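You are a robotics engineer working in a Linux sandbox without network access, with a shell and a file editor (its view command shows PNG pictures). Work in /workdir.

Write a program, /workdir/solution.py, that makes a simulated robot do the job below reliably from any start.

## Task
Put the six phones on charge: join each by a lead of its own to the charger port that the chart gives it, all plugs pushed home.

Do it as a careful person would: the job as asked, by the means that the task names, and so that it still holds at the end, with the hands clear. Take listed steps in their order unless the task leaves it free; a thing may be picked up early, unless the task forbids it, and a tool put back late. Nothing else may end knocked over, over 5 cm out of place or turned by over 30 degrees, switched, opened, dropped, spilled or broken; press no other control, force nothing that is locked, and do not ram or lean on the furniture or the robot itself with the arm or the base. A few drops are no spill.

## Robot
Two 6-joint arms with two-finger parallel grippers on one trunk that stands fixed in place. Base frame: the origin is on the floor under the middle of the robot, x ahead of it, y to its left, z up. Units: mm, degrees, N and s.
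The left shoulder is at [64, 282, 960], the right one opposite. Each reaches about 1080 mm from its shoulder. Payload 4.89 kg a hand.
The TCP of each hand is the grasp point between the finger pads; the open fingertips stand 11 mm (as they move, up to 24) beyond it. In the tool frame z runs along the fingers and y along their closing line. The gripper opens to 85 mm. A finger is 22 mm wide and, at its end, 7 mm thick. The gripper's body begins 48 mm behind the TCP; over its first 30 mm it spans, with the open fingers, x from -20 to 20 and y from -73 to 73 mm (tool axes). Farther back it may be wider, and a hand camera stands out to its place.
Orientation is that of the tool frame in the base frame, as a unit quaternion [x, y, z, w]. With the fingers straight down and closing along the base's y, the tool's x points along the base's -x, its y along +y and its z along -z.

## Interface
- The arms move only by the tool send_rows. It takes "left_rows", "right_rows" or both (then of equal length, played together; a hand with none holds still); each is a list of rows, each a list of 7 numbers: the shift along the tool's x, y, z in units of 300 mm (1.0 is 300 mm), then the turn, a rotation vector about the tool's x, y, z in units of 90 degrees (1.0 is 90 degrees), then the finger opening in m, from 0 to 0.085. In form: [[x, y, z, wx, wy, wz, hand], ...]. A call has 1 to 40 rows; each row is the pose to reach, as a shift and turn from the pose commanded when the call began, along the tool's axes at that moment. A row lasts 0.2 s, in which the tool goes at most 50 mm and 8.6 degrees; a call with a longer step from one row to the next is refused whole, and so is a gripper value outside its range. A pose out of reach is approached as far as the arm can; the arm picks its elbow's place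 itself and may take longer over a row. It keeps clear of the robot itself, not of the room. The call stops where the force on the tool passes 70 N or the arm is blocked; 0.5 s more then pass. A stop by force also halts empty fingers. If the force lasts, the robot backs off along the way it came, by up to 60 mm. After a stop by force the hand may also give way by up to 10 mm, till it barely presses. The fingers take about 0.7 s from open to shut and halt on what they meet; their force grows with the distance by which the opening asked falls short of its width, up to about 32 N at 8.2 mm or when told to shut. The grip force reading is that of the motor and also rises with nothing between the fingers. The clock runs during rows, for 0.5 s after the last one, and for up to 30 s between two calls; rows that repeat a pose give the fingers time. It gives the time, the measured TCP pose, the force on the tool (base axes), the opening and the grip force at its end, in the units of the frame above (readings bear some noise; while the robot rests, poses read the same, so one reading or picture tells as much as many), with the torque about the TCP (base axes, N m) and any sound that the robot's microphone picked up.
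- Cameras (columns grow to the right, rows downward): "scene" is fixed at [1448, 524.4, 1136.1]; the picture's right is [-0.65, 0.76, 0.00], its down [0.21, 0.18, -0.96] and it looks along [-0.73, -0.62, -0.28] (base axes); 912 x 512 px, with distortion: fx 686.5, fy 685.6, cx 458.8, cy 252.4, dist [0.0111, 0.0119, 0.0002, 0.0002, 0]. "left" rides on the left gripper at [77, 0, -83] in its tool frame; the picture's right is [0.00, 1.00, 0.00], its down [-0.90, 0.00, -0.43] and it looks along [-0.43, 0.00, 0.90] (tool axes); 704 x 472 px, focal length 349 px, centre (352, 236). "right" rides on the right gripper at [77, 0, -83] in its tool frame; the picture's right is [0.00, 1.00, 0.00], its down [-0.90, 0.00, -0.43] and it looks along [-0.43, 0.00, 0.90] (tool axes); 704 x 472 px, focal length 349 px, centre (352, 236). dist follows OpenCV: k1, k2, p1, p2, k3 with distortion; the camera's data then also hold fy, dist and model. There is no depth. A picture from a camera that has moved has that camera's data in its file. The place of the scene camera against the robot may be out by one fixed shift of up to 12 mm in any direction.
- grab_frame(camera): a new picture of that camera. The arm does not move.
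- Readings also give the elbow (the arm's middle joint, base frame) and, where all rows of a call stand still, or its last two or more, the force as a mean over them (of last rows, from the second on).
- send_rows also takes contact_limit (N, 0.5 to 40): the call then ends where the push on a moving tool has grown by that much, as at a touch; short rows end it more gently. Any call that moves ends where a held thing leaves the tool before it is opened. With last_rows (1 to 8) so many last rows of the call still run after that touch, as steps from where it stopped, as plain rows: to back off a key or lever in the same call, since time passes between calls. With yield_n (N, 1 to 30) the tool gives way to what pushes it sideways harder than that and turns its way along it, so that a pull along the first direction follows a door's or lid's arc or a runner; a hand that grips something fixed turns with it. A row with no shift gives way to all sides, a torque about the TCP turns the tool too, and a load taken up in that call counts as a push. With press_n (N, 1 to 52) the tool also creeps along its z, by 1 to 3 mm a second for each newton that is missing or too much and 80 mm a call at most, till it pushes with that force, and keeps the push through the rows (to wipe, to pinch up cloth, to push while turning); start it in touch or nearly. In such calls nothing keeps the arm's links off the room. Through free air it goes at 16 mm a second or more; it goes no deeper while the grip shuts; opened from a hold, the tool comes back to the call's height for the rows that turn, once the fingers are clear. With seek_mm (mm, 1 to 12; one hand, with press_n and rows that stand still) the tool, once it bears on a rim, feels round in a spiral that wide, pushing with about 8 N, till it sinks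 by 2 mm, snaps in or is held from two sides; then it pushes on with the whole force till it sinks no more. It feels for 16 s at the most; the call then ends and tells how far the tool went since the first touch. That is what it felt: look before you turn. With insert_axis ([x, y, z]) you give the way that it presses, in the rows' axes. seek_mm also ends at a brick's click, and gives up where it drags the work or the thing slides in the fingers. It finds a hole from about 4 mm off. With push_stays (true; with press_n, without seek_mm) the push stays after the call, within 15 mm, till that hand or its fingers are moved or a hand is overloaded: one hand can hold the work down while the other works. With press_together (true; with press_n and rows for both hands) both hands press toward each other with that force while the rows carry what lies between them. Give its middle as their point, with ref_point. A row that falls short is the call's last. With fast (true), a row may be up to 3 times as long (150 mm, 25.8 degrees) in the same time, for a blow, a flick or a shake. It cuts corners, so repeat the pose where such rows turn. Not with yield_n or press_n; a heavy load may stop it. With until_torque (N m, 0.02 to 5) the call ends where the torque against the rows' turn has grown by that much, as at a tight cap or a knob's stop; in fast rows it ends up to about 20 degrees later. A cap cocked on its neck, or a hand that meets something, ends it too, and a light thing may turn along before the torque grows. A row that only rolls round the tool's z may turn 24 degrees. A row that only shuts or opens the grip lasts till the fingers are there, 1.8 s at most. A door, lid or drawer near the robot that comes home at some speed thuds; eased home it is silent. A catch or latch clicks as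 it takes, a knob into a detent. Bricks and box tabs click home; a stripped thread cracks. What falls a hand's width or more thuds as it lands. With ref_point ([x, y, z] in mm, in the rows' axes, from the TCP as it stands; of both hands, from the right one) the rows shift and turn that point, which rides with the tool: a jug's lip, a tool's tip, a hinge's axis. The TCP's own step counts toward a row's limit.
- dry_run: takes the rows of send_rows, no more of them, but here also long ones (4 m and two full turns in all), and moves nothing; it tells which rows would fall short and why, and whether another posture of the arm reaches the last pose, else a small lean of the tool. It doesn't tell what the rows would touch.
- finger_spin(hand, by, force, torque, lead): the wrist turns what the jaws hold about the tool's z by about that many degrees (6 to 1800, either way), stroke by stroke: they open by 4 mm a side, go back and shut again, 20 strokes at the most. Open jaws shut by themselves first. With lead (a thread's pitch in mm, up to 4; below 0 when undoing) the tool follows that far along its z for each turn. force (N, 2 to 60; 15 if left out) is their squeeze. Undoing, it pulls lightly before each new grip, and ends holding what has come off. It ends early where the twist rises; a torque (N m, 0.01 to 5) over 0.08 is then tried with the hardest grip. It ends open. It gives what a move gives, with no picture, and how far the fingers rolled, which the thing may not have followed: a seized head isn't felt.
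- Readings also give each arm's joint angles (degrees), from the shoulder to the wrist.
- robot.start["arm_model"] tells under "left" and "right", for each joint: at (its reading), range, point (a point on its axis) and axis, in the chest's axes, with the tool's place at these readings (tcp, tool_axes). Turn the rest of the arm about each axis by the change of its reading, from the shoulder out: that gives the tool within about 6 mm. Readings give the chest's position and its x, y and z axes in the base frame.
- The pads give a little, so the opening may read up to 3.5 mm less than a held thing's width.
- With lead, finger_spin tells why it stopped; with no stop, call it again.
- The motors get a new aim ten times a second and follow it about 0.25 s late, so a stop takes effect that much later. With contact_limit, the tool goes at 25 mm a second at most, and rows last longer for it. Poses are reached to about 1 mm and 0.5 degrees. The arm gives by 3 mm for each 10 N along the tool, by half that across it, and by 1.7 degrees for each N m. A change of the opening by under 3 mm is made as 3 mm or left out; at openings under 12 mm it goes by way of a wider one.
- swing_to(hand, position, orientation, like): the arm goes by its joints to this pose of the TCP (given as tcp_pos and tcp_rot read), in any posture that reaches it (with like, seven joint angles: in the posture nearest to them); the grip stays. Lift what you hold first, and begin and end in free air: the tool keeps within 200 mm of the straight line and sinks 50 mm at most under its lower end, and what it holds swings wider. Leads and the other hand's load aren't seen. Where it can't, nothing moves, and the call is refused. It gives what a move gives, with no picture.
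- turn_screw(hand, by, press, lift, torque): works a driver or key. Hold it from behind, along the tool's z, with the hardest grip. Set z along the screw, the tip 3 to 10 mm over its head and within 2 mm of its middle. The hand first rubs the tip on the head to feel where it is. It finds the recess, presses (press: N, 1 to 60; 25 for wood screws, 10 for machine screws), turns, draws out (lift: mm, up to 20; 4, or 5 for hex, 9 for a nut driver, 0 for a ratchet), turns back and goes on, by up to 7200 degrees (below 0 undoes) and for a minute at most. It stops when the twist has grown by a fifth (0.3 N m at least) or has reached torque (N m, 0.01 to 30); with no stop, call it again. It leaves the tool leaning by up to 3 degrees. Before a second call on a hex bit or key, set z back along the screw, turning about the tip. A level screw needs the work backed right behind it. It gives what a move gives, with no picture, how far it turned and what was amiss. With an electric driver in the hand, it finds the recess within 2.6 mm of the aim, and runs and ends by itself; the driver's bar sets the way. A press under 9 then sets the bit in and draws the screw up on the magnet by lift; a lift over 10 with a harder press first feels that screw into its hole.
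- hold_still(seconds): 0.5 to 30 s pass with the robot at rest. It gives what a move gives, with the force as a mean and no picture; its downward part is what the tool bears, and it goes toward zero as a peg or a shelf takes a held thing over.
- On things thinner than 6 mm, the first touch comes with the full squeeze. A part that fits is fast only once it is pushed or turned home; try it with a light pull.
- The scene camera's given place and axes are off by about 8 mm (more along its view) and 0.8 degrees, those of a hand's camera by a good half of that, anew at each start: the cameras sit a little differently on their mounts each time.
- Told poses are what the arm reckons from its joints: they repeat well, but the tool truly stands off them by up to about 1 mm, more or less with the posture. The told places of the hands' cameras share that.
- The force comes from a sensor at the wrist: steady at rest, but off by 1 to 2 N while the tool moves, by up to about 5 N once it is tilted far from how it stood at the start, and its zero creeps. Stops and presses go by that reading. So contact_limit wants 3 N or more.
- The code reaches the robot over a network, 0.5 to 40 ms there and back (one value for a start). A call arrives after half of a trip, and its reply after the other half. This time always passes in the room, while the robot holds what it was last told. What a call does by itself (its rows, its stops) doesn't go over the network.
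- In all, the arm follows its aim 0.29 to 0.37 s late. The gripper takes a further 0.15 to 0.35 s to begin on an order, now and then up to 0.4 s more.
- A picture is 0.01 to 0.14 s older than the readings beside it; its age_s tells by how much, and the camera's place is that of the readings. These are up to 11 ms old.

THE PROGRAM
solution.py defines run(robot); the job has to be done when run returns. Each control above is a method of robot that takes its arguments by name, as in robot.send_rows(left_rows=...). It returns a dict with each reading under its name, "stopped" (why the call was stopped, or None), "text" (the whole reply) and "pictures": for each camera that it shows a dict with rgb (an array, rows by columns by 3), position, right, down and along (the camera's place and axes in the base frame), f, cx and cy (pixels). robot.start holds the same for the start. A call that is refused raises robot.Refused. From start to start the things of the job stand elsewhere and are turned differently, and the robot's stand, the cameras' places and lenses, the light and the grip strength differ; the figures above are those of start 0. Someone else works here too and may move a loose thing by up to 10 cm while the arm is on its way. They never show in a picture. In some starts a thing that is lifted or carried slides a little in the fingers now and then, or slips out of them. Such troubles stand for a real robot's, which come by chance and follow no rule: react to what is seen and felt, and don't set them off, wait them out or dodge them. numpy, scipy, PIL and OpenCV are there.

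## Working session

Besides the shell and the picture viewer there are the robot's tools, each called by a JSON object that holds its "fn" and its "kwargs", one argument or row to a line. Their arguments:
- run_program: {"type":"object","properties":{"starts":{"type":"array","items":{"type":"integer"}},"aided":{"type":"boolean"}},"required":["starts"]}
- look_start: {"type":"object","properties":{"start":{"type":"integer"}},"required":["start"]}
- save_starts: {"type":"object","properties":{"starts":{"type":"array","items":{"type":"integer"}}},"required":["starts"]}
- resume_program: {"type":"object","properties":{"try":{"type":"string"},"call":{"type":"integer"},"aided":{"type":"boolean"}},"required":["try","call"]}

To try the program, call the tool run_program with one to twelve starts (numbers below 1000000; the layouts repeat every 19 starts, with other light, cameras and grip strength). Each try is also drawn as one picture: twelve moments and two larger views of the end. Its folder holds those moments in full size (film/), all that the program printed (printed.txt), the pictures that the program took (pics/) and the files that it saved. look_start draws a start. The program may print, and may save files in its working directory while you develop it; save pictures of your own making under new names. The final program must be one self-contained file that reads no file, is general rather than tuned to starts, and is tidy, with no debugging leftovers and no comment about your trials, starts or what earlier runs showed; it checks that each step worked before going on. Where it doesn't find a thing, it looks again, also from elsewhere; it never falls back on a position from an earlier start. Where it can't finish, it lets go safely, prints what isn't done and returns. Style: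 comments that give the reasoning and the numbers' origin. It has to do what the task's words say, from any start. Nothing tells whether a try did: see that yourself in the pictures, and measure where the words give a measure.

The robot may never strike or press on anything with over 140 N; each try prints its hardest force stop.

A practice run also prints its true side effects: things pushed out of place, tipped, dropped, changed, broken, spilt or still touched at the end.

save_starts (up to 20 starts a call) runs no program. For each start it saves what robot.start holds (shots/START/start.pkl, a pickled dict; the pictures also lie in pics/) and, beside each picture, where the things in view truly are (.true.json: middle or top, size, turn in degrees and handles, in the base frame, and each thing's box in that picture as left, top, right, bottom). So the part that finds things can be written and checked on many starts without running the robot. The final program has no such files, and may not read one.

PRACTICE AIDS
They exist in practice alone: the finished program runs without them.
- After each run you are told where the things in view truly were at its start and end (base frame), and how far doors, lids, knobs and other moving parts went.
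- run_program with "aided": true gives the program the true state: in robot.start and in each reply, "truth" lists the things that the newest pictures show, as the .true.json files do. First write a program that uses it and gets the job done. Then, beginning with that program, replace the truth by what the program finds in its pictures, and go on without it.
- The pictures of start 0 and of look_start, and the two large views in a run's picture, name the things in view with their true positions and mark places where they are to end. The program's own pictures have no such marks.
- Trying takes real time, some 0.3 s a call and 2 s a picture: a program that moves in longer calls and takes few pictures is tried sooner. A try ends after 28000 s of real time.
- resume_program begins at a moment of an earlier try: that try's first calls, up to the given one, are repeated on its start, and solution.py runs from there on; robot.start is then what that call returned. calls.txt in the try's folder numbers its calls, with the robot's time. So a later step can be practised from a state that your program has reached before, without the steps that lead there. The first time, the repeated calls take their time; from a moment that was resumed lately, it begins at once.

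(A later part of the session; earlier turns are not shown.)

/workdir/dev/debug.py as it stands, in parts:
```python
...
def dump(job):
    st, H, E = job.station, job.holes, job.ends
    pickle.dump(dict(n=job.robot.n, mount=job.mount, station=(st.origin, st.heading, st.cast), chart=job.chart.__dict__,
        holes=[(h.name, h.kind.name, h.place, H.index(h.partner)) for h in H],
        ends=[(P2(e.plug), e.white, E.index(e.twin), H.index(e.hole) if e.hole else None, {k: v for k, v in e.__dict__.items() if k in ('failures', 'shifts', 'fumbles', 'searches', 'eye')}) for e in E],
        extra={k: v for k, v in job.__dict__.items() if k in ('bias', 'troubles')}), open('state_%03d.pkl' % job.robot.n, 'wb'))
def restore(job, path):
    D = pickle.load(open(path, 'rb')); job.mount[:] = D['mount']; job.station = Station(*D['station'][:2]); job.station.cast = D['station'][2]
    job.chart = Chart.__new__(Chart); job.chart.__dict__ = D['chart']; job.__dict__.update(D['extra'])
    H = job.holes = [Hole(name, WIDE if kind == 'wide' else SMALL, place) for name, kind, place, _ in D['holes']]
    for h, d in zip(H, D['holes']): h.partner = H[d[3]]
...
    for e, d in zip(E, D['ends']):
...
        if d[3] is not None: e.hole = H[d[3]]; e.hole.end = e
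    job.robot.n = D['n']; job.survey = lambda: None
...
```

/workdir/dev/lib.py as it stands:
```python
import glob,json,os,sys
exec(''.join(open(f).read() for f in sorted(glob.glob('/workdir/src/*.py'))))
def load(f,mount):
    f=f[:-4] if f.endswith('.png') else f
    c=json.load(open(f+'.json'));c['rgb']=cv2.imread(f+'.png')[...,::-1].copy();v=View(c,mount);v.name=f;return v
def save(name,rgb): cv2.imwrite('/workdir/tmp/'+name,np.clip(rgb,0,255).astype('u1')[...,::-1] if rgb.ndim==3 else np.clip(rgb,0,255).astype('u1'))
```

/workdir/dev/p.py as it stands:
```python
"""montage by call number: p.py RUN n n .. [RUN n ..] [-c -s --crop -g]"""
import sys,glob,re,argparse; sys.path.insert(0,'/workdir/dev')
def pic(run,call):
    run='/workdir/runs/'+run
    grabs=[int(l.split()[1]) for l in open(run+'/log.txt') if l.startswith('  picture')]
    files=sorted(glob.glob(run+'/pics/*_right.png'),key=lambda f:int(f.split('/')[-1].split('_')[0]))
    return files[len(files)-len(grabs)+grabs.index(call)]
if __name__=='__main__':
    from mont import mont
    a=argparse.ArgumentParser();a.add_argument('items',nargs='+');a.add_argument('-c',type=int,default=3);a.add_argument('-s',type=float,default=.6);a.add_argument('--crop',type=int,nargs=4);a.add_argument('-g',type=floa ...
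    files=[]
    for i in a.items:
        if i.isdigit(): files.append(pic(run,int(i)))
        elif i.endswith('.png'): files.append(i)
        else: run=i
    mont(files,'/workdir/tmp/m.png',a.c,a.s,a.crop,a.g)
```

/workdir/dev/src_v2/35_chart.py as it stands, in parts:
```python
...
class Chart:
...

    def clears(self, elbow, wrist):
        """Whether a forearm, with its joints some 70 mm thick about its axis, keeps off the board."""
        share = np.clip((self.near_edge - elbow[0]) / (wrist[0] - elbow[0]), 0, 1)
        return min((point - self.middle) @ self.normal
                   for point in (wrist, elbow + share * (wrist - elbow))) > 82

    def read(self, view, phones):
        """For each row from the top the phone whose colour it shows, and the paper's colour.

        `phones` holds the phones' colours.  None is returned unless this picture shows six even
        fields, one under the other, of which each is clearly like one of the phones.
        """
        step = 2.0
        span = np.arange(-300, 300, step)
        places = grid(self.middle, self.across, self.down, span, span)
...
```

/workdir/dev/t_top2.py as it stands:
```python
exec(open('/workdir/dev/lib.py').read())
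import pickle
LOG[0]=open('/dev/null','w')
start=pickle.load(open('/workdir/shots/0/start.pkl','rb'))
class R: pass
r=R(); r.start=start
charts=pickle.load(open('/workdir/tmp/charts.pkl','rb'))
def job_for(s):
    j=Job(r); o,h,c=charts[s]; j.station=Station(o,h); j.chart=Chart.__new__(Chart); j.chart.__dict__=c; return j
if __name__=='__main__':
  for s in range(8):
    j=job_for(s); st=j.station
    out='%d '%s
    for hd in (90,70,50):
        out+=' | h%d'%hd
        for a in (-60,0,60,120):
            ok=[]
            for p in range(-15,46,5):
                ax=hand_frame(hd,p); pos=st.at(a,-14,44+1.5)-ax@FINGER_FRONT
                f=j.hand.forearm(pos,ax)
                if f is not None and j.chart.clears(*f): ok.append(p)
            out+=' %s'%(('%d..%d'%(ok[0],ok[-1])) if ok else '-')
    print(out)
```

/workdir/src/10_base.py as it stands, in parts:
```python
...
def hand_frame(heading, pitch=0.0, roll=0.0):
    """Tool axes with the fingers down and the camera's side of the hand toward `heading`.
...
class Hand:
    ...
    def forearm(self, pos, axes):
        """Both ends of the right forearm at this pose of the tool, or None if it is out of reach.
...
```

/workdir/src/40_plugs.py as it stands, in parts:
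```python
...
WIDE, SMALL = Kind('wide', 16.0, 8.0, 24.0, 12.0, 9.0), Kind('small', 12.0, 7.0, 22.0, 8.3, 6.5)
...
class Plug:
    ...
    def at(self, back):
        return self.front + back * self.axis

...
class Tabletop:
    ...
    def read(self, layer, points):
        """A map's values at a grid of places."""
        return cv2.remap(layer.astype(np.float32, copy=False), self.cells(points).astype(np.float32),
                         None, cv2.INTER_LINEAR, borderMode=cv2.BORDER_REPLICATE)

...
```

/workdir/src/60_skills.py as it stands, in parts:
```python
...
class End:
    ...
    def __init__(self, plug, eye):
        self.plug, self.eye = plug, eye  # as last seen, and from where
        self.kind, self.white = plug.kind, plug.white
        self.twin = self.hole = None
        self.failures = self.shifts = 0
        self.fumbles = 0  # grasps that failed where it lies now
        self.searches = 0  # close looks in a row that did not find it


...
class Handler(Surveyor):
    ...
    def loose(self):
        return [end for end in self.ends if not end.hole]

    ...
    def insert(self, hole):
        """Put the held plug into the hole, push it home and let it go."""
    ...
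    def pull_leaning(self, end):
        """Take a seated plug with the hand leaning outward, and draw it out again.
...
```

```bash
        hand.move(leg(hand.pos + 22 * station.ahead, step=3, dwell=1))
        del hand.sounds[heard:]
        self.check_hold()
E
cat > src/70_job.py <<'E'


# ------------------------------------------------------------------------------------ the job

class Job(Handler):
    """Chooses what to do next from fresh pictures, one plug at a time."""

    # Stands for a view of all the leads; the later ones are used when the first did not serve.
    OVERVIEWS = [(-10, 95, 290, 0, 10, 0), (70, 80, 270, 0, 10, 10), (-90, 90, 280, 0, 10, 0)]
    # The ports, counted from the robot, in the order in which they are filled.  The two farthest
    # leads are the hardest to reach, so they are taken before finished loops stand over them.
    ORDER = (4, 5, 3, 2, 0, 1)

    def __init__(self, robot):
        super().__init__(robot)
        self.troubles = 0
        self.subject = None  # the end that is being dealt with

    def overview(self):
        """Look at all the leads, and bring what is known of their ends up to date."""
        view, = self.look_around([self.OVERVIEWS[self.troubles % len(self.OVERVIEWS)]])
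        top = Tabletop(view, self.station)
        # Plugs that are in their holes appear in the picture too, shifted by their height.
        seated = [top.as_seen(end.plug.at(back)) for end in self.seated() for back in (6, 18, 30)]
        plugs = [plug for plug in top.plugs()
                 if all(np.linalg.norm(plug.middle - place) > 11 for place in seated)]
        self.adopt(top, self.follow(top, plugs))
        log('overview', [end.plug if end.eye is top.eye else ('?', end.plug) for end in self.loose()])  #D
        return top

    def follow(self, top, plugs):
        """Match the known loose ends with the plugs now seen; return the plugs left over.

        Most plugs stay where they were, so the cost soon levels off with distance: one that was
        dragged far cannot take the place of one that lies still.  An end may also be hidden, but
        that grows less likely with each close look that does not find it.
        """
        loose = self.loose()
        costs = np.zeros((len(loose), len(plugs) + len(loose)))
        for row, end in enumerate(loose):
            costs[row] = 1.75 + 0.4 * end.searches
            for column, plug in enumerate(plugs):
                distance = np.linalg.norm(plug.middle - top.as_seen(end.plug.middle))
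                near = np.exp(-distance / 25)
                costs[row, column] = (1 - near * (1 - 1.2 * end.searches) + distance / 900
                                      + abs(wrapped(plug.heading - end.plug.heading)) / 900
                                      + 3 * max(0.62 - plug.score, 0) + 0.9 * (plug.white != end.white)
                                      + 0.3 * (plug.kind is not end.kind))
        columns = linear_sum_assignment(costs)[1]
        for end, column in zip(loose, columns):
            if column < len(plugs):
                end.plug, end.eye = top.plug_near(plugs[column], [end.kind]), top.eye
                end.plug.white = end.white
        return [plug for column, plug in enumerate(plugs) if column not in columns]

    def adopt(self, top, plugs):
        """Make leads of those plugs that a cable is seen to join.

        Where two cables run together, it helps that a lead's ends mostly lie near each other.
        """
        wide, small = ([plug for plug in plugs if plug.kind is kind and plug.score > 0.5]
                       for kind in (WIDE, SMALL))
        if len(self.ends) >= len(self.holes) or not wide or not small:
            return
        likely = np.array([[
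            (link + np.exp(-np.linalg.norm(one.middle - other.middle) / 80)
             + 3 * min(one.score, other.score, 0.65)) * (one.white == other.white)
            for link, other in zip(top.links(one.cable_end, one.heading, one.white, small), small)]
            for one in wide])
        log('adopt', wide, small, likely * 10)  #D
        for row, column in sorted(zip(*linear_sum_assignment(likely, maximize=True)),
                                  key=lambda pair: -likely[pair]):
            if likely[row, column] > 2.35 and len(self.ends) < len(self.holes):
                one, other = End(wide[row], top.eye), End(small[column], top.eye)
                one.twin, other.twin = other, one
                self.ends += [one, other]

    def before_port(self, port, places, margin=0.0):
        """Which of these places a plug in that port would put out of the fingers' reach."""
        offsets = places - port.place
        return (abs(offsets @ self.station.across) < 21 + margin) & (offsets @ self.station.ahead < 50 + margin)

    def in_the_way(self, plug, goals, other):
        """For which goals the plug, or the cable that it trails, would close in on the other."""
        spine = other.spine()[0][::3, :2]
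        path = np.array([plug.at(back) + share * (1 - back / 130) * (goals - plug.middle)
                         for back in (5, 20, 45, 70) for share in (0, 0.25, 0.5, 0.75, 1)])[..., :2]
        apart = np.linalg.norm(path[..., None, :] - spine, axis=-1).min(-1).reshape(4, 5, -1)
        room = np.array([25, 25, 12, 12])[:, None]
        return (apart[:, 1:].min(1) < np.minimum(room, apart[:, 0] - 1)).any(0) | (apart[:2, -1].min(0) < 23)

    def better_place(self, end, top, pitches, port, claims):
        """The plug as it would lie at the nearest place where it can be taken with ease.

        It keeps clear of `port`, and of the ways that other plugs claim for themselves.
        """
        station, plug = self.station, end.plug
        places = grid(station.at(0, 0, end.kind.height / 2), station.across, station.ahead,
                      np.arange(-215, 230, 5), np.arange(36, 190, 5)).reshape(-1, 3)
        clutter = np.where(top.on_table > 0, top.cover, 1).astype(np.float32)
        cv2.line(clutter, *top.cells(plug.at(np.array([[-8], [55]]))).round().astype(int).tolist(),
                 0, int(22 / top.STEP))
        clutter = cv2.blur(clutter, (int(40 / top.STEP), int(36 / top.STEP)))
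        distances = np.linalg.norm((places - plug.middle)[:, :2], axis=1)
        costs = distances + 200 * top.read(clutter, places[None])[0] + 1000 * (distances < 15)
        for hole in self.holes:
            if hole is port or hole.kind is WIDE and hole.end:
                costs += 1000 * self.before_port(hole, places, 9)
        for other in self.loose():
            if other is not end:
                claimed = any(other is claimant for claimant, _ in claims)
                costs += (1000 if claimed else 90) * self.in_the_way(plug, places, other.plug)
        # Some reach is kept in hand, and more for a plug that has sprung back or lagged before.
        outward = (8 + 6 * min(end.shifts, 4)) * station.across
        turn = np.clip(wrapped(plug.heading - station.heading), -30, 15) + station.heading - plug.heading
        for index in np.argsort(costs):
            laid = plug.moved(places[index] - plug.middle, wrapped(turn))
            grasp = Grasp(laid, -10, 15, 6, station.table, pitches)
            if (self.hand.forearm(grasp.pos + outward, grasp.axes) is not None
                    and self.plan_grasp(laid, pitches, self.seated(), 700)
                    and not any(self.in_the_way(claimant.plug, goal[None], laid)[0]
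                                for claimant, goal in claims)):
                return laid
        raise Trouble('there is no room for the %s plug' % end.kind.name)

    def shift(self, end, top, close, pitches, port, claims=()):
        """Slide a plug toward a better place, or else first a plug that lies in its way there."""
        goal = self.better_place(end, top, pitches, port, claims)
        log('shift', end.plug, 'to', goal)  #D
        claims = [*claims, (end, goal.middle)]
        in_the_way = [other for other in self.loose() if all(other is not one for one, _ in claims)
                      and other.shifts < 5 and self.in_the_way(end.plug, goal.middle[None], other.plug)[0]]
        if in_the_way and len(claims) < 4:
            other = min(in_the_way, key=lambda other: np.linalg.norm(other.plug.middle - end.plug.middle))
            return self.shift(other, top, None, [0], port, claims)
        self.subject = end
        end.shifts, end.fumbles = end.shifts + 1, 0
        close = close or self.look_at(end)
        shift, turn = (goal.middle - end.plug.middle) * [1, 1, 0], wrapped(goal.heading - end.plug.heading)
        # Over a longer stroke the fingertip would creep off the plug.
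        share = 1 / max(1, np.linalg.norm(shift) / 70, abs(turn) / 50)
        self.slide(end, share * shift, share * turn, close)

    def stand_in(self, hole):
        """The hole itself if an upright hand reaches it, else the nearest free one that it does."""
        spares = [other for other in self.holes
                  if other.kind is hole.kind and not other.end and self.pitches_for(other)]
        if not spares:
            raise Trouble('%s is out of reach' % hole.name)
        return min(spares, key=lambda other: np.linalg.norm(other.place - hole.place))

    def choose(self):
        """The end to deal with next and its hole.

        A lead that is begun is finished at once, before other cables come to lie on its free end.
        The free leads go to the free ports in the order in which they lie, so that none cross.
        """
        moves = [(-1, end, end.twin.hole.partner) for end in self.ends
                 if end.twin.hole and not end.hole]
        ports = sorted((hole for hole in self.holes if hole.kind is WIDE), key=lambda hole: self.across(hole.place))
        free = [port for port in ports if not port.end and not port.partner.end]
        leads = [end for end in self.loose() if end.kind is WIDE and not end.twin.hole]
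        if free and leads:
            gaps = [[self.across((end.plug.middle + end.twin.plug.middle) / 2) - self.across(port.place)
                     for port in free] for end in leads]
            # A phone beyond easy reach needs another one as its stand-in, so it cannot be last.
            moves += [(min(self.ORDER.index(ports.index(free[column])), 9 if self.pitches_for(free[column].partner) else 3.5),
                       leads[row], free[column]) for row, column in zip(*linear_sum_assignment(np.square(gaps)))]
        if not moves:
            raise Trouble('no free lead is to be seen')
        return min(moves, key=lambda move: move[0] + 0.4 * max(move[1].failures - 3, 0) ** 2)[1:]

    def step(self):
        """Do the next thing toward filling a hole."""
        for end in self.seated():
            if end.kind is SMALL and end.twin.hole and end.hole is not end.twin.hole.partner:
                self.subject = end
                self.pull_leaning(end)
                return self.insert(end.twin.hole.partner)
        top = self.overview()
        end, hole = self.choose()
        self.subject = end
        log('=====', end.plug, 'for', hole.name)  #D
        if hole.misses and hole.kind is SMALL:
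            self.measure_again(hole)
            hole.misses = 0
        target = self.stand_in(hole)
        pitches = self.pitches_for(target)
        # A loose plug right before the port would end up under the one that goes in there.
        for other in self.loose():
            if (hole.kind is WIDE and other is not end and other.shifts < 3
                    and self.before_port(hole, other.plug.middle)):
                return self.shift(other, top, None, [0], hole)
        close = self.look_at(end)
        grasp = self.plan_grasp(end.plug, pitches, [other for other in self.ends if other is not end])
        if end.fumbles >= 2 or not grasp:
            return self.shift(end, top, close, pitches, None)
        end.fumbles += 1
        self.take(end, grasp, close)
        end.fumbles = 0
        self.insert(target)

    def recover(self):
        """After a trouble: lay back a plug that is still held, and lift the hand."""
        if self.hold and self.hand.gap > 5:
            self.put_down()
        else:
            if self.hold:
                end = self.hold.end
                end.plug = end.plug.moved((self.held_front() - end.plug.front) * [1, 1, 0])
            self.let_go()

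    def done(self, hole):
        return bool(hole.end and hole.end.twin.hole is hole.partner)

    def work(self):
        self.survey()
        log('pitches', [(hole.name, self.pitches_for(hole)) for hole in self.holes])  #D
        for _ in range(120):
            if all(self.done(hole) for hole in self.holes) or self.troubles > 30:
                break
            try:
                self.subject = None
                self.step()
            except Trouble as trouble:
                log('TROUBLE', trouble)  #D
                self.troubles += 1
                if self.subject:
                    self.subject.failures += 1
                self.recover()
        self.overview()


def run(robot):
    job = Job(robot)
    try:
        job.work()
    except Trouble as trouble:
        print('Stopped:', trouble)
    print('Not done:', [hole.name for hole in job.holes if not job.done(hole)])
E
python - <<'E'
p='/workdir/src/40_plugs.py'
s=open(p).read()
s=s.replace("        self.view, self.station = view, station\n","        self.view, self.eye, self.station = view, view.pos, station\n")
s=s.replace("        sight = points - self.view.pos\n        return self.view.pos + sight * (self.height - self.view.pos[2]) / sight[..., 2:]","        sight = points - self.eye\n        return self.eye + sight * (self.height - self.eye[2]) / sight[..., 2:]")
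s=s.replace("rough.middle - self.view.pos, []","rough.middle - self.eye, []").replace("eye, other_eye = top.view.pos, slanted.view.pos","eye, other_eye = top.eye, slanted.eye")
open(p,'w').write(s)
p='/workdir/src/60_skills.py'
s=open(p).read()
s=s.replace("tops[1].view.pos","tops[1].eye")
open(p,'w').write(s)
p='/workdir/dev/debug.py'
s=open(p).read()
s=s.replace("e.failures, e.stuck) for e in E],\n        source=P2(getattr(job, 'source', None)),","{k: v for k, v in e.__dict__.items() if k in ('failures', 'shifts', 'fumbles', 'searches', 'eye')}) for e in E],")
s=s.replace("E = job.ends = [End(P1(d[0])) for d in D['ends']]","E = job.ends = [End(P1(d[0]), np.array([785, 100, 1110.])) for d in D['ends']]")
s=s.replace("e.white, e.twin, e.failures, e.stuck = d[1], E[d[2]], d[4], d[5]","e.white, e.twin = d[1], E[d[2]]\n        if isinstance(d[4], dict): e.__dict__.update(d[4])")
s=s.replace("job.source = P1(D['source']); ","")
s=s.replace("MAX_TROUBLES, MAX_STEPS = 6, 32","MAX_TROUBLES, MAX_STEPS = 5, 34")
open(p,'w').write(s)
p='/workdir/dev/s.py'
s=open(p).read()
s=s.replace("elif w[0]=='close': out+=' %s %s'%(w[2].strip(')'),' '.join(w[7:]).strip(')'))","elif w[0]=='close': out+=' '+' '.join(w[2:]).strip(')')")
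s=s.replace("elif w[0]=='insert': out+=' ins'","elif w[0]=='insert': out+=' ins'+l[l.rindex('[')+1:].split()[0].strip('0.-')*0+(' side%.0f'%float(l[l.rindex('[')+1:].split()[0]) if abs(float(l[l.rindex('[')+1:].split()[0]))>1 else '')")
open(p,'w').write(s)
E
sh dev/build.sh && cat > dev/t_plan.py <<'E'
exec(open('/workdir/dev/t_top2.py').read().split("if __name__")[0])
for s in range(8):
    j=job_for(s); st=j.station
    holes=[Hole('p%d'%(6-k),WIDE,st.at((k-2.5)*48,0,26.1)) for k in range(6)]+[Hole('s%d'%k,SMALL,st.at((k-2.5)*78,-48,69.1)) for k in range(6)]
    print(s,[(h.name,j.pitches_for(h)) for h in holes if h.name in('p2','p1','s3','s4','s5')])
E
python dev/t_plan.py
```

```text
0 [('p2', [0, 5, 10, 15]), ('p1', [10, 15]), ('s3', [0, 5, 10, 15]), ('s4', [0, 5, 10, 15]), ('s5', [])]
1 [('p2', [0, 5, 10, 15]), ('p1', [0, 5, 10, 15]), ('s3', [0, 5, 10, 15]), ('s4', [0, 5, 10, 15]), ('s5', [])]
2 [('p2', [0, 5, 10, 15]), ('p1', [0, 5, 10, 15]), ('s3', [0, 5, 10]), ('s4', [0, 5, 10]), ('s5', [])]
3 [('p2', [0, 5, 10, 15]), ('p1', [10, 15]), ('s3', [0, 5, 10, 15]), ('s4', [0, 5, 10, 15]), ('s5', [])]
4 [('p2', [0, 5, 10, 15]), ('p1', [0, 5, 10, 15]), ('s3', [0, 5, 10, 15]), ('s4', [0, 5, 10, 15]), ('s5', [])]
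5 [('p2', [0, 5, 10]), ('p1', []), ('s3', [0, 5]), ('s4', []), ('s5', [])]
6 [('p2', [0, 5, 10, 15]), ('p1', [0, 5, 10, 15]), ('s3', [0, 5, 10]), ('s4', [0, 5, 10]), ('s5', [])]
7 [('p2', [0, 5, 10, 15]), ('p1', [10, 15]), ('s3', [0, 5, 10, 15]), ('s4', [0, 5, 10, 15]), ('s5', [])]
```

```bash
cd /workdir && cat > dev/t_plan.py <<'E'
exec(open('/workdir/dev/t_top2.py').read().split("if __name__")[0])
for s in (5,6,2,0):
    j=job_for(s); st=j.station; c=j.chart
    if s in(5,0): st.origin[:2]=795,-77.5
    for name,place,tip in (('p1',st.at(120,0,26.1),9),('blue',st.at(117,-48,69.1),6.5),('yellow',st.at(39,-48,69.1),6.5)):
        out=''
        for pitch in (-5,0,5,10,15):
            seat=place-hand_frame(90,pitch)@[-14-0.3*pitch,0,21]
            need=next(r for r in np.arange(0,20,.5) if j.hand.forearm(seat+(tip+5)*st.ahead,hand_frame(90,pitch,r)) is not None)
            e,w=j.hand.forearm(seat,hand_frame(90,pitch,need))
            share=np.clip((c.near_edge-e[0])/(w[0]-e[0]),0,1)
            out+='  p%d: roll %.1f clear w%.0f e%.0f'%(pitch,need,(w-c.middle)@c.normal,(e+share*(w-e)-c.middle)@c.normal)
        print(s,name,out,w.round(),e.round())
E
python dev/t_plan.py; cat dev/t_arm.py
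```

```text
5 p1   p-5: roll 6.5 clear w159 e111  p0: roll 4.0 clear w141 e97  p5: roll 2.0 clear w123 e84  p10: roll 0.0 clear w104 e71  p15: roll 0.0 clear w84 e61 [ 841. -277. 1020.] [ 460. -347. 1083.]
5 blue   p-5: roll 1.5 clear w130 e89  p0: roll 0.0 clear w112 e77  p5: roll 0.0 clear w93 e67  p10: roll 0.0 clear w73 e57  p15: roll 0.0 clear w54 e46 [ 830. -321. 1065.] [ 446. -370. 1129.]
5 yellow   p-5: roll 0.0 clear w133 e113  p0: roll 0.0 clear w114 e100  p5: roll 0.0 clear w95 e87  p10: roll 0.0 clear w76 e74  p15: roll 0.0 clear w56 e60 [ 754. -322. 1064.] [ 396. -373. 1216.]
6 p1   p-5: roll 2.0 clear w170 e147  p0: roll 0.0 clear w152 e133  p5: roll 0.0 clear w133 e122  p10: roll 0.0 clear w114 e111  p15: roll 0.0 clear w94 e98 [ 834. -319. 1021.] [ 455. -368. 1108.]
6 blue   p-5: roll 0.0 clear w140 e127  p0: roll 0.0 clear w122 e116  p5: roll 0.0 clear w103 e104  p10: roll 0.0 clear w84 e91  p15: roll 0.0 clear w65 e79 [ 823. -362. 1066.] [ 441. -391. 1146.]
6 yellow   p-5: roll 0.0 clear w145 e145  p0: roll 0.0 clear w127 e131  p5: roll 0.0 clear w108 e116  p10: roll 0.0 clear w90 e101  p15: roll 0.0 clear w71 e86 [ 746. -363. 1066.] [ 390. -393. 1226.]
2 p1   p-5: roll 2.0 clear w175 e159  p0: roll 0.0 clear w157 e145  p5: roll 0.0 clear w138 e134  p10: roll 0.0 clear w119 e122  p15: roll 0.0 clear w100 e110 [ 834. -319. 1021.] [ 455. -369. 1108.]
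2 blue   p-5: roll 0.0 clear w145 e139  p0: roll 0.0 clear w127 e128  p5: roll 0.0 clear w108 e116  p10: roll 0.0 clear w90 e103  p15: roll 0.0 clear w71 e90 [ 823. -362. 1066.] [ 441. -391. 1146.]
2 yellow   p-5: roll 0.0 clear w153 e157  p0: roll 0.0 clear w135 e143  p5: roll 0.0 clear w116 e128  p10: roll 0.0 clear w98 e113  p15: roll 0.0 clear w79 e97 [ 746. -363. 1066.] [ 390. -393. 1226.]
0 p1   p-5: roll 6.5 clear w217 e165  p0: roll 4.0 clear w199 e150  p5: roll 2.0 clear w181 e135  p10: roll 0.0 clear w163 e119  p15: roll 0.0 clear w142 e107 [ 841. -277. 1020.] [ 460. -347. 1083.]
0 blue   p-5: roll 1.5 clear w188 e140  p0: roll 0.0 clear w170 e126  p5: roll 0.0 clear w150 e113  p10: roll 0.0 clear w131 e100  p15: roll 0.0 clear w111 e86 [ 830. -321. 1065.] [ 446. -370. 1129.]
0 yellow   p-5: roll 0.0 clear w183 e159  p0: roll 0.0 clear w164 e144  p5: roll 0.0 clear w144 e129  p10: roll 0.0 clear w125 e113  p15: roll 0.0 clear w105 e96 [ 754. -322. 1064.] [ 396. -373. 1216.]
exec(open('dev/lib.py').read())
S=np.array([60,-420,960.])
def skel(pos,axes):
    wrist=pos-242*axes[:,2]-S
    b=np.degrees(np.arctan2(wrist[1],wrist[0])-np.arcsin(133.8/np.hypot(*wrist[:2])));o=direction(b);l=direction(b+90)
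    link=np.array([-axes[2,2],axes[:,2]@o]);link*=100/np.linalg.norm(link)
    r,z=wrist@o-link[0],wrist[2]-link[1];d=np.hypot(r,z)
    a=np.arctan2(z,r)+np.arccos(min(1,(425**2+d*d-392.2**2)/(2*425*d)))
    return S+7*l+425*(np.cos(a)*o+np.sin(a)*UP),S+7*l+r*o+z*UP,l,d
def dist(P,a,b,y0): return (P[1]-y0-(a*(P[0]-800)-0.27*(P[2]-1000)+b))/np.sqrt(1+a*a+.073)
def report(name,pos,pitch,roll,ch):
    while skel(pos,hand_frame(90,pitch,roll))[3]>810: roll+=2
    E,W,l,d=skel(np.array(pos),hand_frame(90,pitch,roll));k=(620-E[0])/(W[0]-E[0]);Q=E+k*(W-E)
    print(name,'roll',roll,'W',W,'dW %.0f'%dist(W,*ch),'forearm at x=620',Q,'d %.0f'%dist(Q,*ch))
for s,ch in [(5,(.05,-236,-124)),(6,(.09,-243,-171)),(2,(.12,-250,-171))]:
    print(s);y=ch[2]
    report('survey',np.array([960.8,y+52,850]),20,0,ch)
    report('survey2',np.array([800.8,y+52,850]),10,0,ch)
    for x in (677,833,911): report('phone',np.array([x,y+12,831]),0,0,ch)
    report('red',np.array([983,y+17,822]),0,28,ch)
    for p in (0,10,20): report('port1 %d'%p,np.array([915,y+62,788]),p,0,ch)
```

{"fn": "look_start", "kwargs": {
  "start": 5
}}

```text
clock: 0.0
left_tcp_pos: [597.2, 224.8, 1009.1]
left_tcp_rot: [0.0, 1.0, 0.0, 0.0]
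left_force: [0.0, 0.0, 0.0]
left_ft_torque: [0.0, 0.0, 0.0]
left_finger_gap: 85.0
left_grasp_force: 0.0
left_joint angles: [6.4, 11.4, 0.0, 97.2, 108.7, 90.0, 6.4]
left_elbow: [142.9, 404.0, 1377.1]
right_tcp_pos: [584.1, -263.9, 996.8]
right_tcp_rot: [0.0, 1.0, 0.0, 0.0]
right_force: [0.0, 0.0, 0.0]
right_ft_torque: [0.0, 0.0, 0.0]
right_finger_gap: 85.0
right_grasp_force: 0.1
right_joint angles: [2.4, 8.7, 0.0, 102.4, 111.2, 90.0, 2.4]
right_elbow: [124.0, -409.9, 1380.0]
chest position: [0.2, -0.2, 960.0]
chest axes: [[1.0, 0.0, 0.0], [0.0, 1.0, 0.0], [0.0, 0.0, 1.0]]
pictures: runs/023_start5/pics/000_scene.png, runs/023_start5/pics/000_right.png, runs/023_start5/pics/000_left.png
```

```bash
cd /workdir && python dev/p.py shots/5/pics/000_scene.png runs/012_start5/film/06*.png runs/012_start5/pics/$(ls runs/012_start5/pics | grep 'right.png' | sed -n 4p) runs/012_start5/pics/$(ls runs/012_start5/pics | grep 'right.png' | sed -n 2p) -c 2 -s 0.8; cat runs/012_start5/calls.txt | head -40 | cut -c1-200; ls runs/013_start5 runs/014_start5
```

```text
1 1.9 s send_rows
2 5.8 s send_rows
3 5.8 s grab_frame
4 8.8 s send_rows
5 8.8 s grab_frame
6 11.8 s send_rows
7 11.8 s grab_frame
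8 14.3 s send_rows
9 14.3 s grab_frame
10 16.7 s send_rows
11 16.7 s grab_frame
12 18.3 s send_rows
13 18.3 s grab_frame
14 19.8 s send_rows
15 19.8 s grab_frame
16 22.1 s send_rows
17 22.1 s grab_frame
18 23.9 s send_rows
19 23.9 s grab_frame
20 25.4 s send_rows
21 25.4 s grab_frame
22 27.1 s send_rows
23 27.1 s grab_frame
runs/013_start5:
calls.txt
film
film.png
log.txt
pics
printed.txt
solution.py

runs/014_start5:
calls.txt
film
film.png
log.txt
pics
printed.txt
solution.py
truth.pkl
```

View /workdir/tmp/m.png

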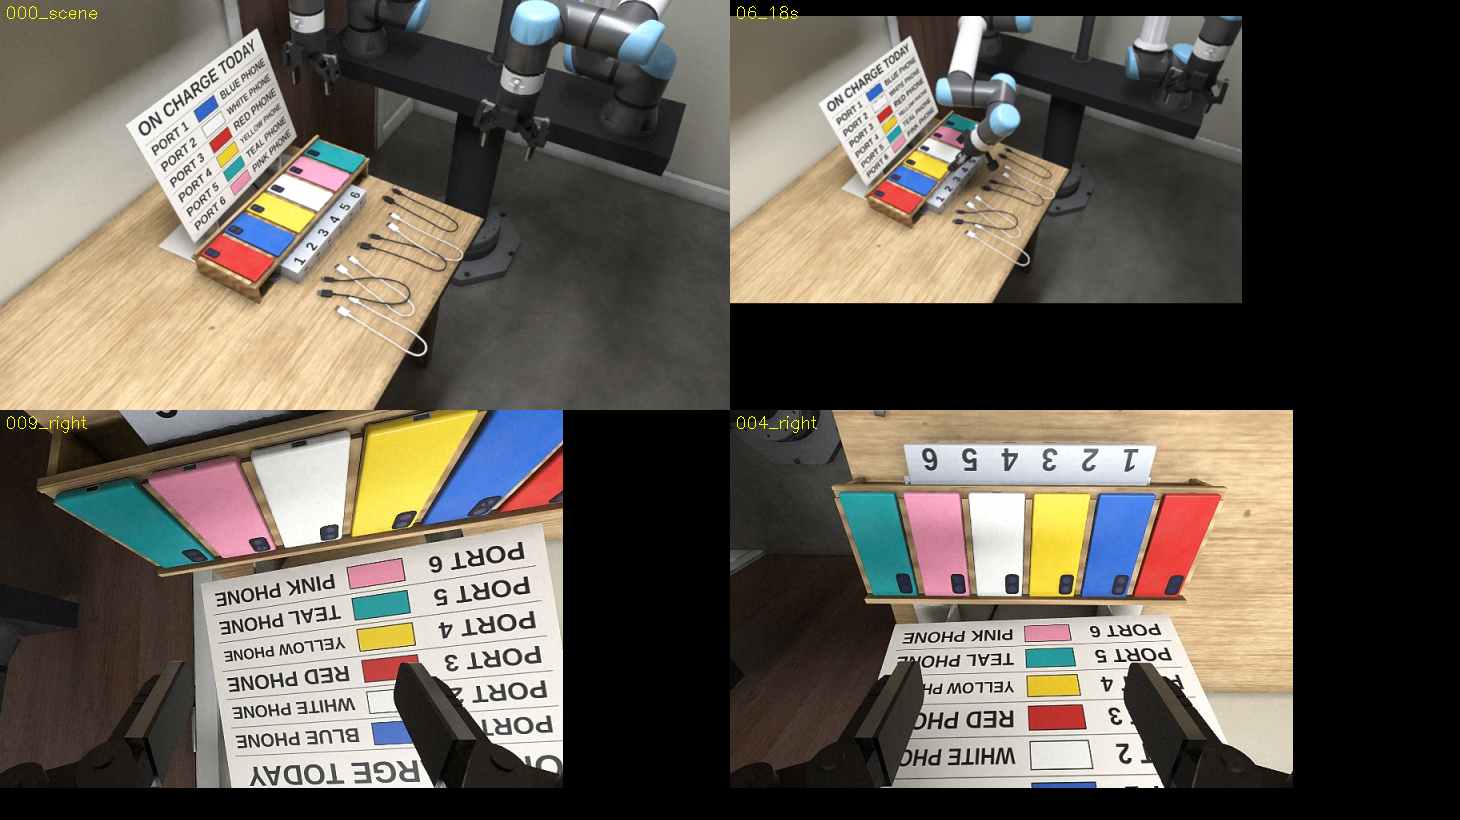

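```bash
cd /workdir && python dev/t_arm.py | head -12; grep -v '^  pic' runs/013_start5/log.txt | cut -c1-200 | tail -12; cat runs/013_start5/printed.txt | tail -5; ls runs/013_start5/film
```

```text
5
survey roll 8 W [ 850.8 -294.7 1056.2] dW 75 forearm at x=620 [ 620.  -329.2 1067.9] d 56
survey2 roll 0 W [ 731.5 -259.8 1084.4] dW 122 forearm at x=620 [ 620.  -285.3 1130.8] d 115
phone roll 0 W [ 614.1 -260.7 1073. ] dW 124 forearm at x=620 [ 620.  -259.1 1068.7] d 124
phone roll 0 W [ 762.7 -257.4 1073. ] dW 120 forearm at x=620 [ 620.  -289.  1123.3] d 109
phone roll 0 W [ 838.  -256.1 1073. ] dW 117 forearm at x=620 [ 620.  -300.  1084.8] d 89
red roll 28 W [ 809.6 -249.8  989.6] dW 103 forearm at x=620 [ 620. -291. 1054.] d 89
port1 0 roll 4 W [ 833.8 -210.  1022.7] dW 149 forearm at x=620 [ 620.  -266.  1046.7] d 111
port1 10 roll 0 W [ 843.2 -248.6 1022.7] dW 111 forearm at x=620 [ 620.  -295.4 1047.5] d 83
port1 20 roll 0 W [ 836.9 -286.  1009.5] dW 72 forearm at x=620 [ 620.  -321.4 1055.8] d 60
6
survey roll 4 W [ 857.9 -337.4 1066.5] dW 86 forearm at x=620 [ 620.  -359.9 1069.9] d 86
    l 6 aim [ 520.  460. 1100.] at [ 519.3  460.5 1099.6] F [ 0.5  0.2 -0.2] gap 85.0 t 1.9  
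    r 9 aim [ 560. -130. 1100.] at [ 560.  -129.5 1100.4] F [-0.1 -0.1  0.3] gap 85.0 t 4.3  
    r 7 aim [ 780. -130. 1090.] at [ 780.2 -130.1 1089.8] F [ 0.4 -0.3 -0.2] gap 85.0 t 6.4  
           ~~~~~~~~~~~~^^
  File "solution.py", line 713, in picture
    log('  picture', reply['clock'])  #D
                     ~~~~~^^^^^^^^^
KeyError: 'clock'
00_0s.png
01_0s.png
02_0s.png
03_6s.png
04_6s.png
05_6s.png
06_6s.png
07_6s.png
08_6s.png
09_6s.png
10_6s.png
11_6s.png
```

```bash
cd /workdir && python - <<'E'
p='/workdir/src/35_chart.py'
s=open(p).read()
a=s.index('    def clears('); b=s.index('    def read(')
s=s[:a]+'''    def clears(self, elbow, wrist):
        """Whether a forearm keeps off the board.  Its tube is some 45 mm thick about its axis, and
        the housing of the wrist's first joint stands out by 70 mm."""
        share = np.clip((self.near_edge - elbow[0]) / (wrist[0] - elbow[0]), 0, 1)
        return ((wrist - self.middle) @ self.normal > 82
                and (elbow + share * (wrist - elbow) - self.middle) @ self.normal > 62)

'''+s[b:]
open(p,'w').write(s)
p='/workdir/src/60_skills.py'
s=open(p).read()
s=s.replace("        self.twin = self.hole = None\n","        self.twin = None\n        self.hole = self.goal = None  # the hole that it sits in, and the one that it is meant for\n")
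open(p,'w').write(s)
p='/workdir/src/70_job.py'
s=open(p).read()
s=s.replace("""        moves = [(-1, end, end.twin.hole.partner) for end in self.ends
                 if end.twin.hole and not end.hole]""","""        moves = [(-1, end, end.twin.goal.partner) for end in self.loose() if end.twin.hole]""")
s=s.replace("""            if end.kind is SMALL and end.twin.hole and end.hole is not end.twin.hole.partner:
                self.subject = end
                self.pull_leaning(end)
                return self.insert(end.twin.hole.partner)""","""            if end.hole is not end.goal:
                self.subject = end
                self.pull_leaning(end)
                return self.insert(end.goal)""")
s=s.replace("        end.fumbles = 0\n        self.insert(target)","        end.fumbles, end.goal = 0, hole\n        self.insert(target)")
open(p,'w').write(s)
p='/workdir/dev/debug.py'
s=open(p).read()
s=s.replace("H.index(e.hole) if e.hole else None,","(H.index(e.hole), H.index(e.goal)) if e.hole else None,")
s=s.replace("e.hole = H[d[3]]; e.hole.end = e","e.hole, e.goal = (H[d[3]],) * 2 if isinstance(d[3], int) else (H[d[3][0]], H[d[3][1]]); e.hole.end = e")
open(p,'w').write(s)
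E
sh dev/build.sh
```

```text
(no output)
```

{"fn": "run_program", "kwargs": {
  "starts": [0],
  "aided": true
}}

```text
start 0: the program ran to its end; ended at 601 s after 321 calls; force stops 0; side effects: none; picture: runs/024_start0/film.png
truly, at the start (base frame, mm): white charging lead middle [959.0, 71.0, 743.0]; wide white plug middle [1016.0, -26.0, 744.0], turned -160.0 degrees; small white plug middle [985.0, -38.0, 743.0], turned -156.0 degrees; black charging lead middle [918.0, 75.0, 743.0]; wide black plug middle [933.0, -40.0, 744.0], turned -174.0 degrees; small black plug middle [888.0, -30.0, 743.0], turned 176.0 degrees; white charging lead middle [819.0, 74.0, 743.0]; wide white plug middle [851.0, -33.0, 744.0], turned -174.0 degrees; small white plug middle [817.0, -38.0, 743.0], turned -178.0 degrees; black charging lead middle [786.0, 133.0, 743.0]; wide black plug middle [790.0, 19.0, 745.0], turned 170.0 degrees; small black plug middle [754.0, 27.0, 743.0], turned 171.0 degrees; white charging lead middle [724.0, 67.0, 742.0]; wide white plug middle [737.0, -45.0, 744.0], turned 177.0 degrees; small white plug middle [699.0, -43.0, 743.0], turned 177.0 degrees; black charging lead middle [669.0, 177.0, 741.0]
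truly, at the end (base frame, mm): white charging lead middle [849.0, 18.0, 757.0]; wide white plug middle [914.0, -69.0, 766.0], turned -173.0 degrees; small white plug middle [920.0, -58.0, 745.0], turned -128.0 degrees; black charging lead middle [799.0, -7.0, 769.0]; wide black plug middle [865.0, -69.0, 766.0], turned -172.0 degrees; small black plug middle [756.0, -118.0, 809.0], turned 180.0 degrees; white charging lead middle [815.0, 77.0, 743.0]; wide white plug middle [856.0, -27.0, 744.0], turned -167.0 degrees; small white plug middle [817.0, -38.0, 743.0], turned -173.0 degrees; black charging lead middle [784.0, 134.0, 743.0]; wide black plug middle [789.0, 20.0, 744.0], turned -179.0 degrees; small black plug middle [754.0, 27.0, 743.0], turned 172.0 degrees; white charging lead middle [724.0, 67.0, 742.0]; wide white plug middle [737.0, -45.0, 744.0], turned 177.0 degrees; small white plug middle [699.0, -43.0, 743.0], turned 177.0 degrees; black charging lead middle [669.0, 177.0, 741.0]
ABORT
Not done: ['port 3', 'port 4', 'port 5', 'port 6', 'phone 1 in the rack', 'phone 2 in the rack', 'phone 4 in the rack', 'phone 5 in the rack', 'phone 6 in the rack'] troubles 6 []
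```

```bash
cd /workdir; python dev/s.py 024_start0 | cut -c1-700; grep truth runs/024_start0/log.txt
```

```text
S21[23] wb(933,-37,96 q0.68)>port2 shift ww(851,-29,97>(860,-17,97[25][27] q0.72 sl0,0,0 e-16
S32[34] wb(934,-37,97 q0.68)>port2[36][38] q0.70 z746.1 t0.0 take0,15,4 e-22[46] before level [-0.4 -0.6 -3.5] 90.0 100 level 70 15 5 -2.7 ins[51] [-0.3 0.2 1.7] 90.0 96 t0.4 t0.9 t1.5 t1.6 t10.8 OK(0, -1) [ 0.3 -1.2 -2.3]
S63[65] sb(883,-50,100 q0.50)>phone3[67][69] q0.67 shift sb(882,-49,99>(900,-42,99 sl0,0,6 e16
S74[76] sb(886,-49,105 q0.69)>phone3[78][80] q0.61 z744.9 t-7.1 shift sb(886,-49,105>7.1) sl0,0,6 e16
S85[87] sb(898,-44,111 q0.68)>phone3[89][91] q0.74 take0,5,0 e-16 TROUBLE the way to the small plug is barred
S95[97] sb(898,-44,111 q0.69)>phone3[99][101] q0.74 take0,5,0 e-16 ins[110] [ 0.3 -0.2 0.1] 90.0 90 t6.9 OK [-0.1 -0.4 -0.4]
S114[116] ww(1006,-20,146 q0.69)>port1[118][120] q0.75 shift ww(1005,-19,146>(915,8,105 sl0,-15,30 e-22
S126[128] ww(945,-1,118 q0.62)>port1[130][132] q0.63 shift ww(944,0,118>(910,-27,105 sl0,0,18 e-28
S137[139] ww(930,-27,108 q0.58)>port1[141][143] q0.59 take-5,15,6 e-28 ins[152] [-0.2 -0.7 -0.2] 92.0 90 t4.7 r5.8 r10.6 OK [-0.2 0.2 0.5]
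S158[160] sw(947,-71,128 q0.64)>phone5[162][164] q0.58 shift sw(946,-69,127>(925,-17,105 sl8,-45,18 e16
S169[171] sw(944,-62,126 q0.67)>phone5[173][175] q0.68 shift sw(944,-61,126>(920,-17,105 sl0,-45,18 e16
S180[182] sw(947,-41,134 q0.68)>phone5[184][186] q0.75 take0,-15,6 e0[194] before level [-0.4 -0.9 2.5] 91.0 76 level 110 -15 0 -0.2 ins[199] [ 0.1 -1.2 0.8] 90.0 83 t3.3 t4.2 r7.5 r8.6 r8.7[206] failed [-0.4 6.9 -1.7] 90.0 55[210] before level [0.1 5.8 1.4] 90.0 72 level 110 0 0 -0.2 ins side-20[215] [-0.4 5.3 1.9] 90.0 73 t8.5 r8.6 r8.8 r8.4 r9.0[221] failed [-0.1 8.3 1.5] 90.0 60[225] before level [-0.4 7.5 1.2] 90.0 65 level 110 0 0 -0.7 ins side20[230] [0.2 7.9 2.7] 90.0 68 t8.5 r8.5 r8.9 r8.2 r8.4[236] failed [-0.5 7.6 2.2] 90.0 63 TROUBLE the plug does not go into phone 5 in the rack put down sw(947,-40,134 q0.75)
S244[246] sw(950,-35,145 q0.65)>phone5[248][250] socket [117. -50.7 70. ] 0.54[252][254] q0.70 z749.4 t17.2 shift sw(948,-35,146>7.2) sl0,-45,18 e16
S259[261] sw(941,-38,147 q0.57)>phone5[263][265] q0.67 z749.8 t15.1 shift sw(937,-36,148>5.1) sl0,0,12 e-16
S270[272] sw(893,-6,120 q0.37)>phone5[274][276] q0.38 z762.1 t17.4 TROUBLE the small plug is not where it was seen
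S277[279] sw(934,-40,146 q0.58)>phone5[281][283] q0.65 z749.4 t9.1 shift sw(931,-39,146>.1) sl0,0,12 e0
S288[290] sw(932,-42,148 q0.56)>phone5[292][294] q0.64 z748.4 t11.2 shift sw(930,-40,148>1.2) sl0,0,12 e0
S299[301] sw(795,62,287 q0.49)>phone5[303][305] q0.37 z746.3 t14.9 TROUBLE the small plug is not where it was seen
S307[309] sw(846,46,301 q0.45)>phone5[311][313] q0.38 z749.8 t34.8 TROUBLE the small plug is not where it was seen
S314[316] sw(796,63,290 q0.44)>phone5[318][320] q0.37 z745.6 t11.0 TROUBLE the small plug is not where it was seen[321]
   truth wide white plug [ 0.3 -0.1  0. ] 96.0 tilt 0
   truth wide black plug [-0.   0.5 -2.1] 96.0 tilt 0
   truth small black plug [ 0.3  0.2 -0.5] 99.0 tilt 0
   truth small black plug [ 0.4  0.8 -2.3] 104.0 tilt 0
   truth small black plug [-0.1  0.6 -0.5] 111.0 tilt 0
   truth small black plug [ 0.2  0.3 -0.5] 111.0 tilt 0
   truth wide white plug [0.6 0.1 0. ] 146.0 tilt 0
   truth wide white plug [ 0.4 -0.2  0. ] 117.0 tilt 0
   truth wide white plug [-0.4 -0.7  0. ] 106.0 tilt 0
   truth small white plug [ 0.9 -1.5 -2.7] 127.0 tilt 0
   truth small white plug [ 1.5 -0.6 -2.9] 126.0 tilt 0
   truth small white plug [-0.  -0.2 -0.5] 134.0 tilt 0
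   truth small white plug [ 1.3 -0.8 -2.5] 146.0 tilt 18
   truth small white plug [ 1.9  0.  -4. ] 148.0 tilt 16
   truth small white plug [ 1.  -0.3 -3.8] 146.0 tilt 16
   truth small white plug [ 0.7 -0.1 -2.8] 148.0 tilt 17
```

```bash
cd /workdir && python dev/p.py 024_start0 23 65 116 128 160 246 -c 3 -s 1.1 --crop 200 0 680 330
```

```text
(no output)
```

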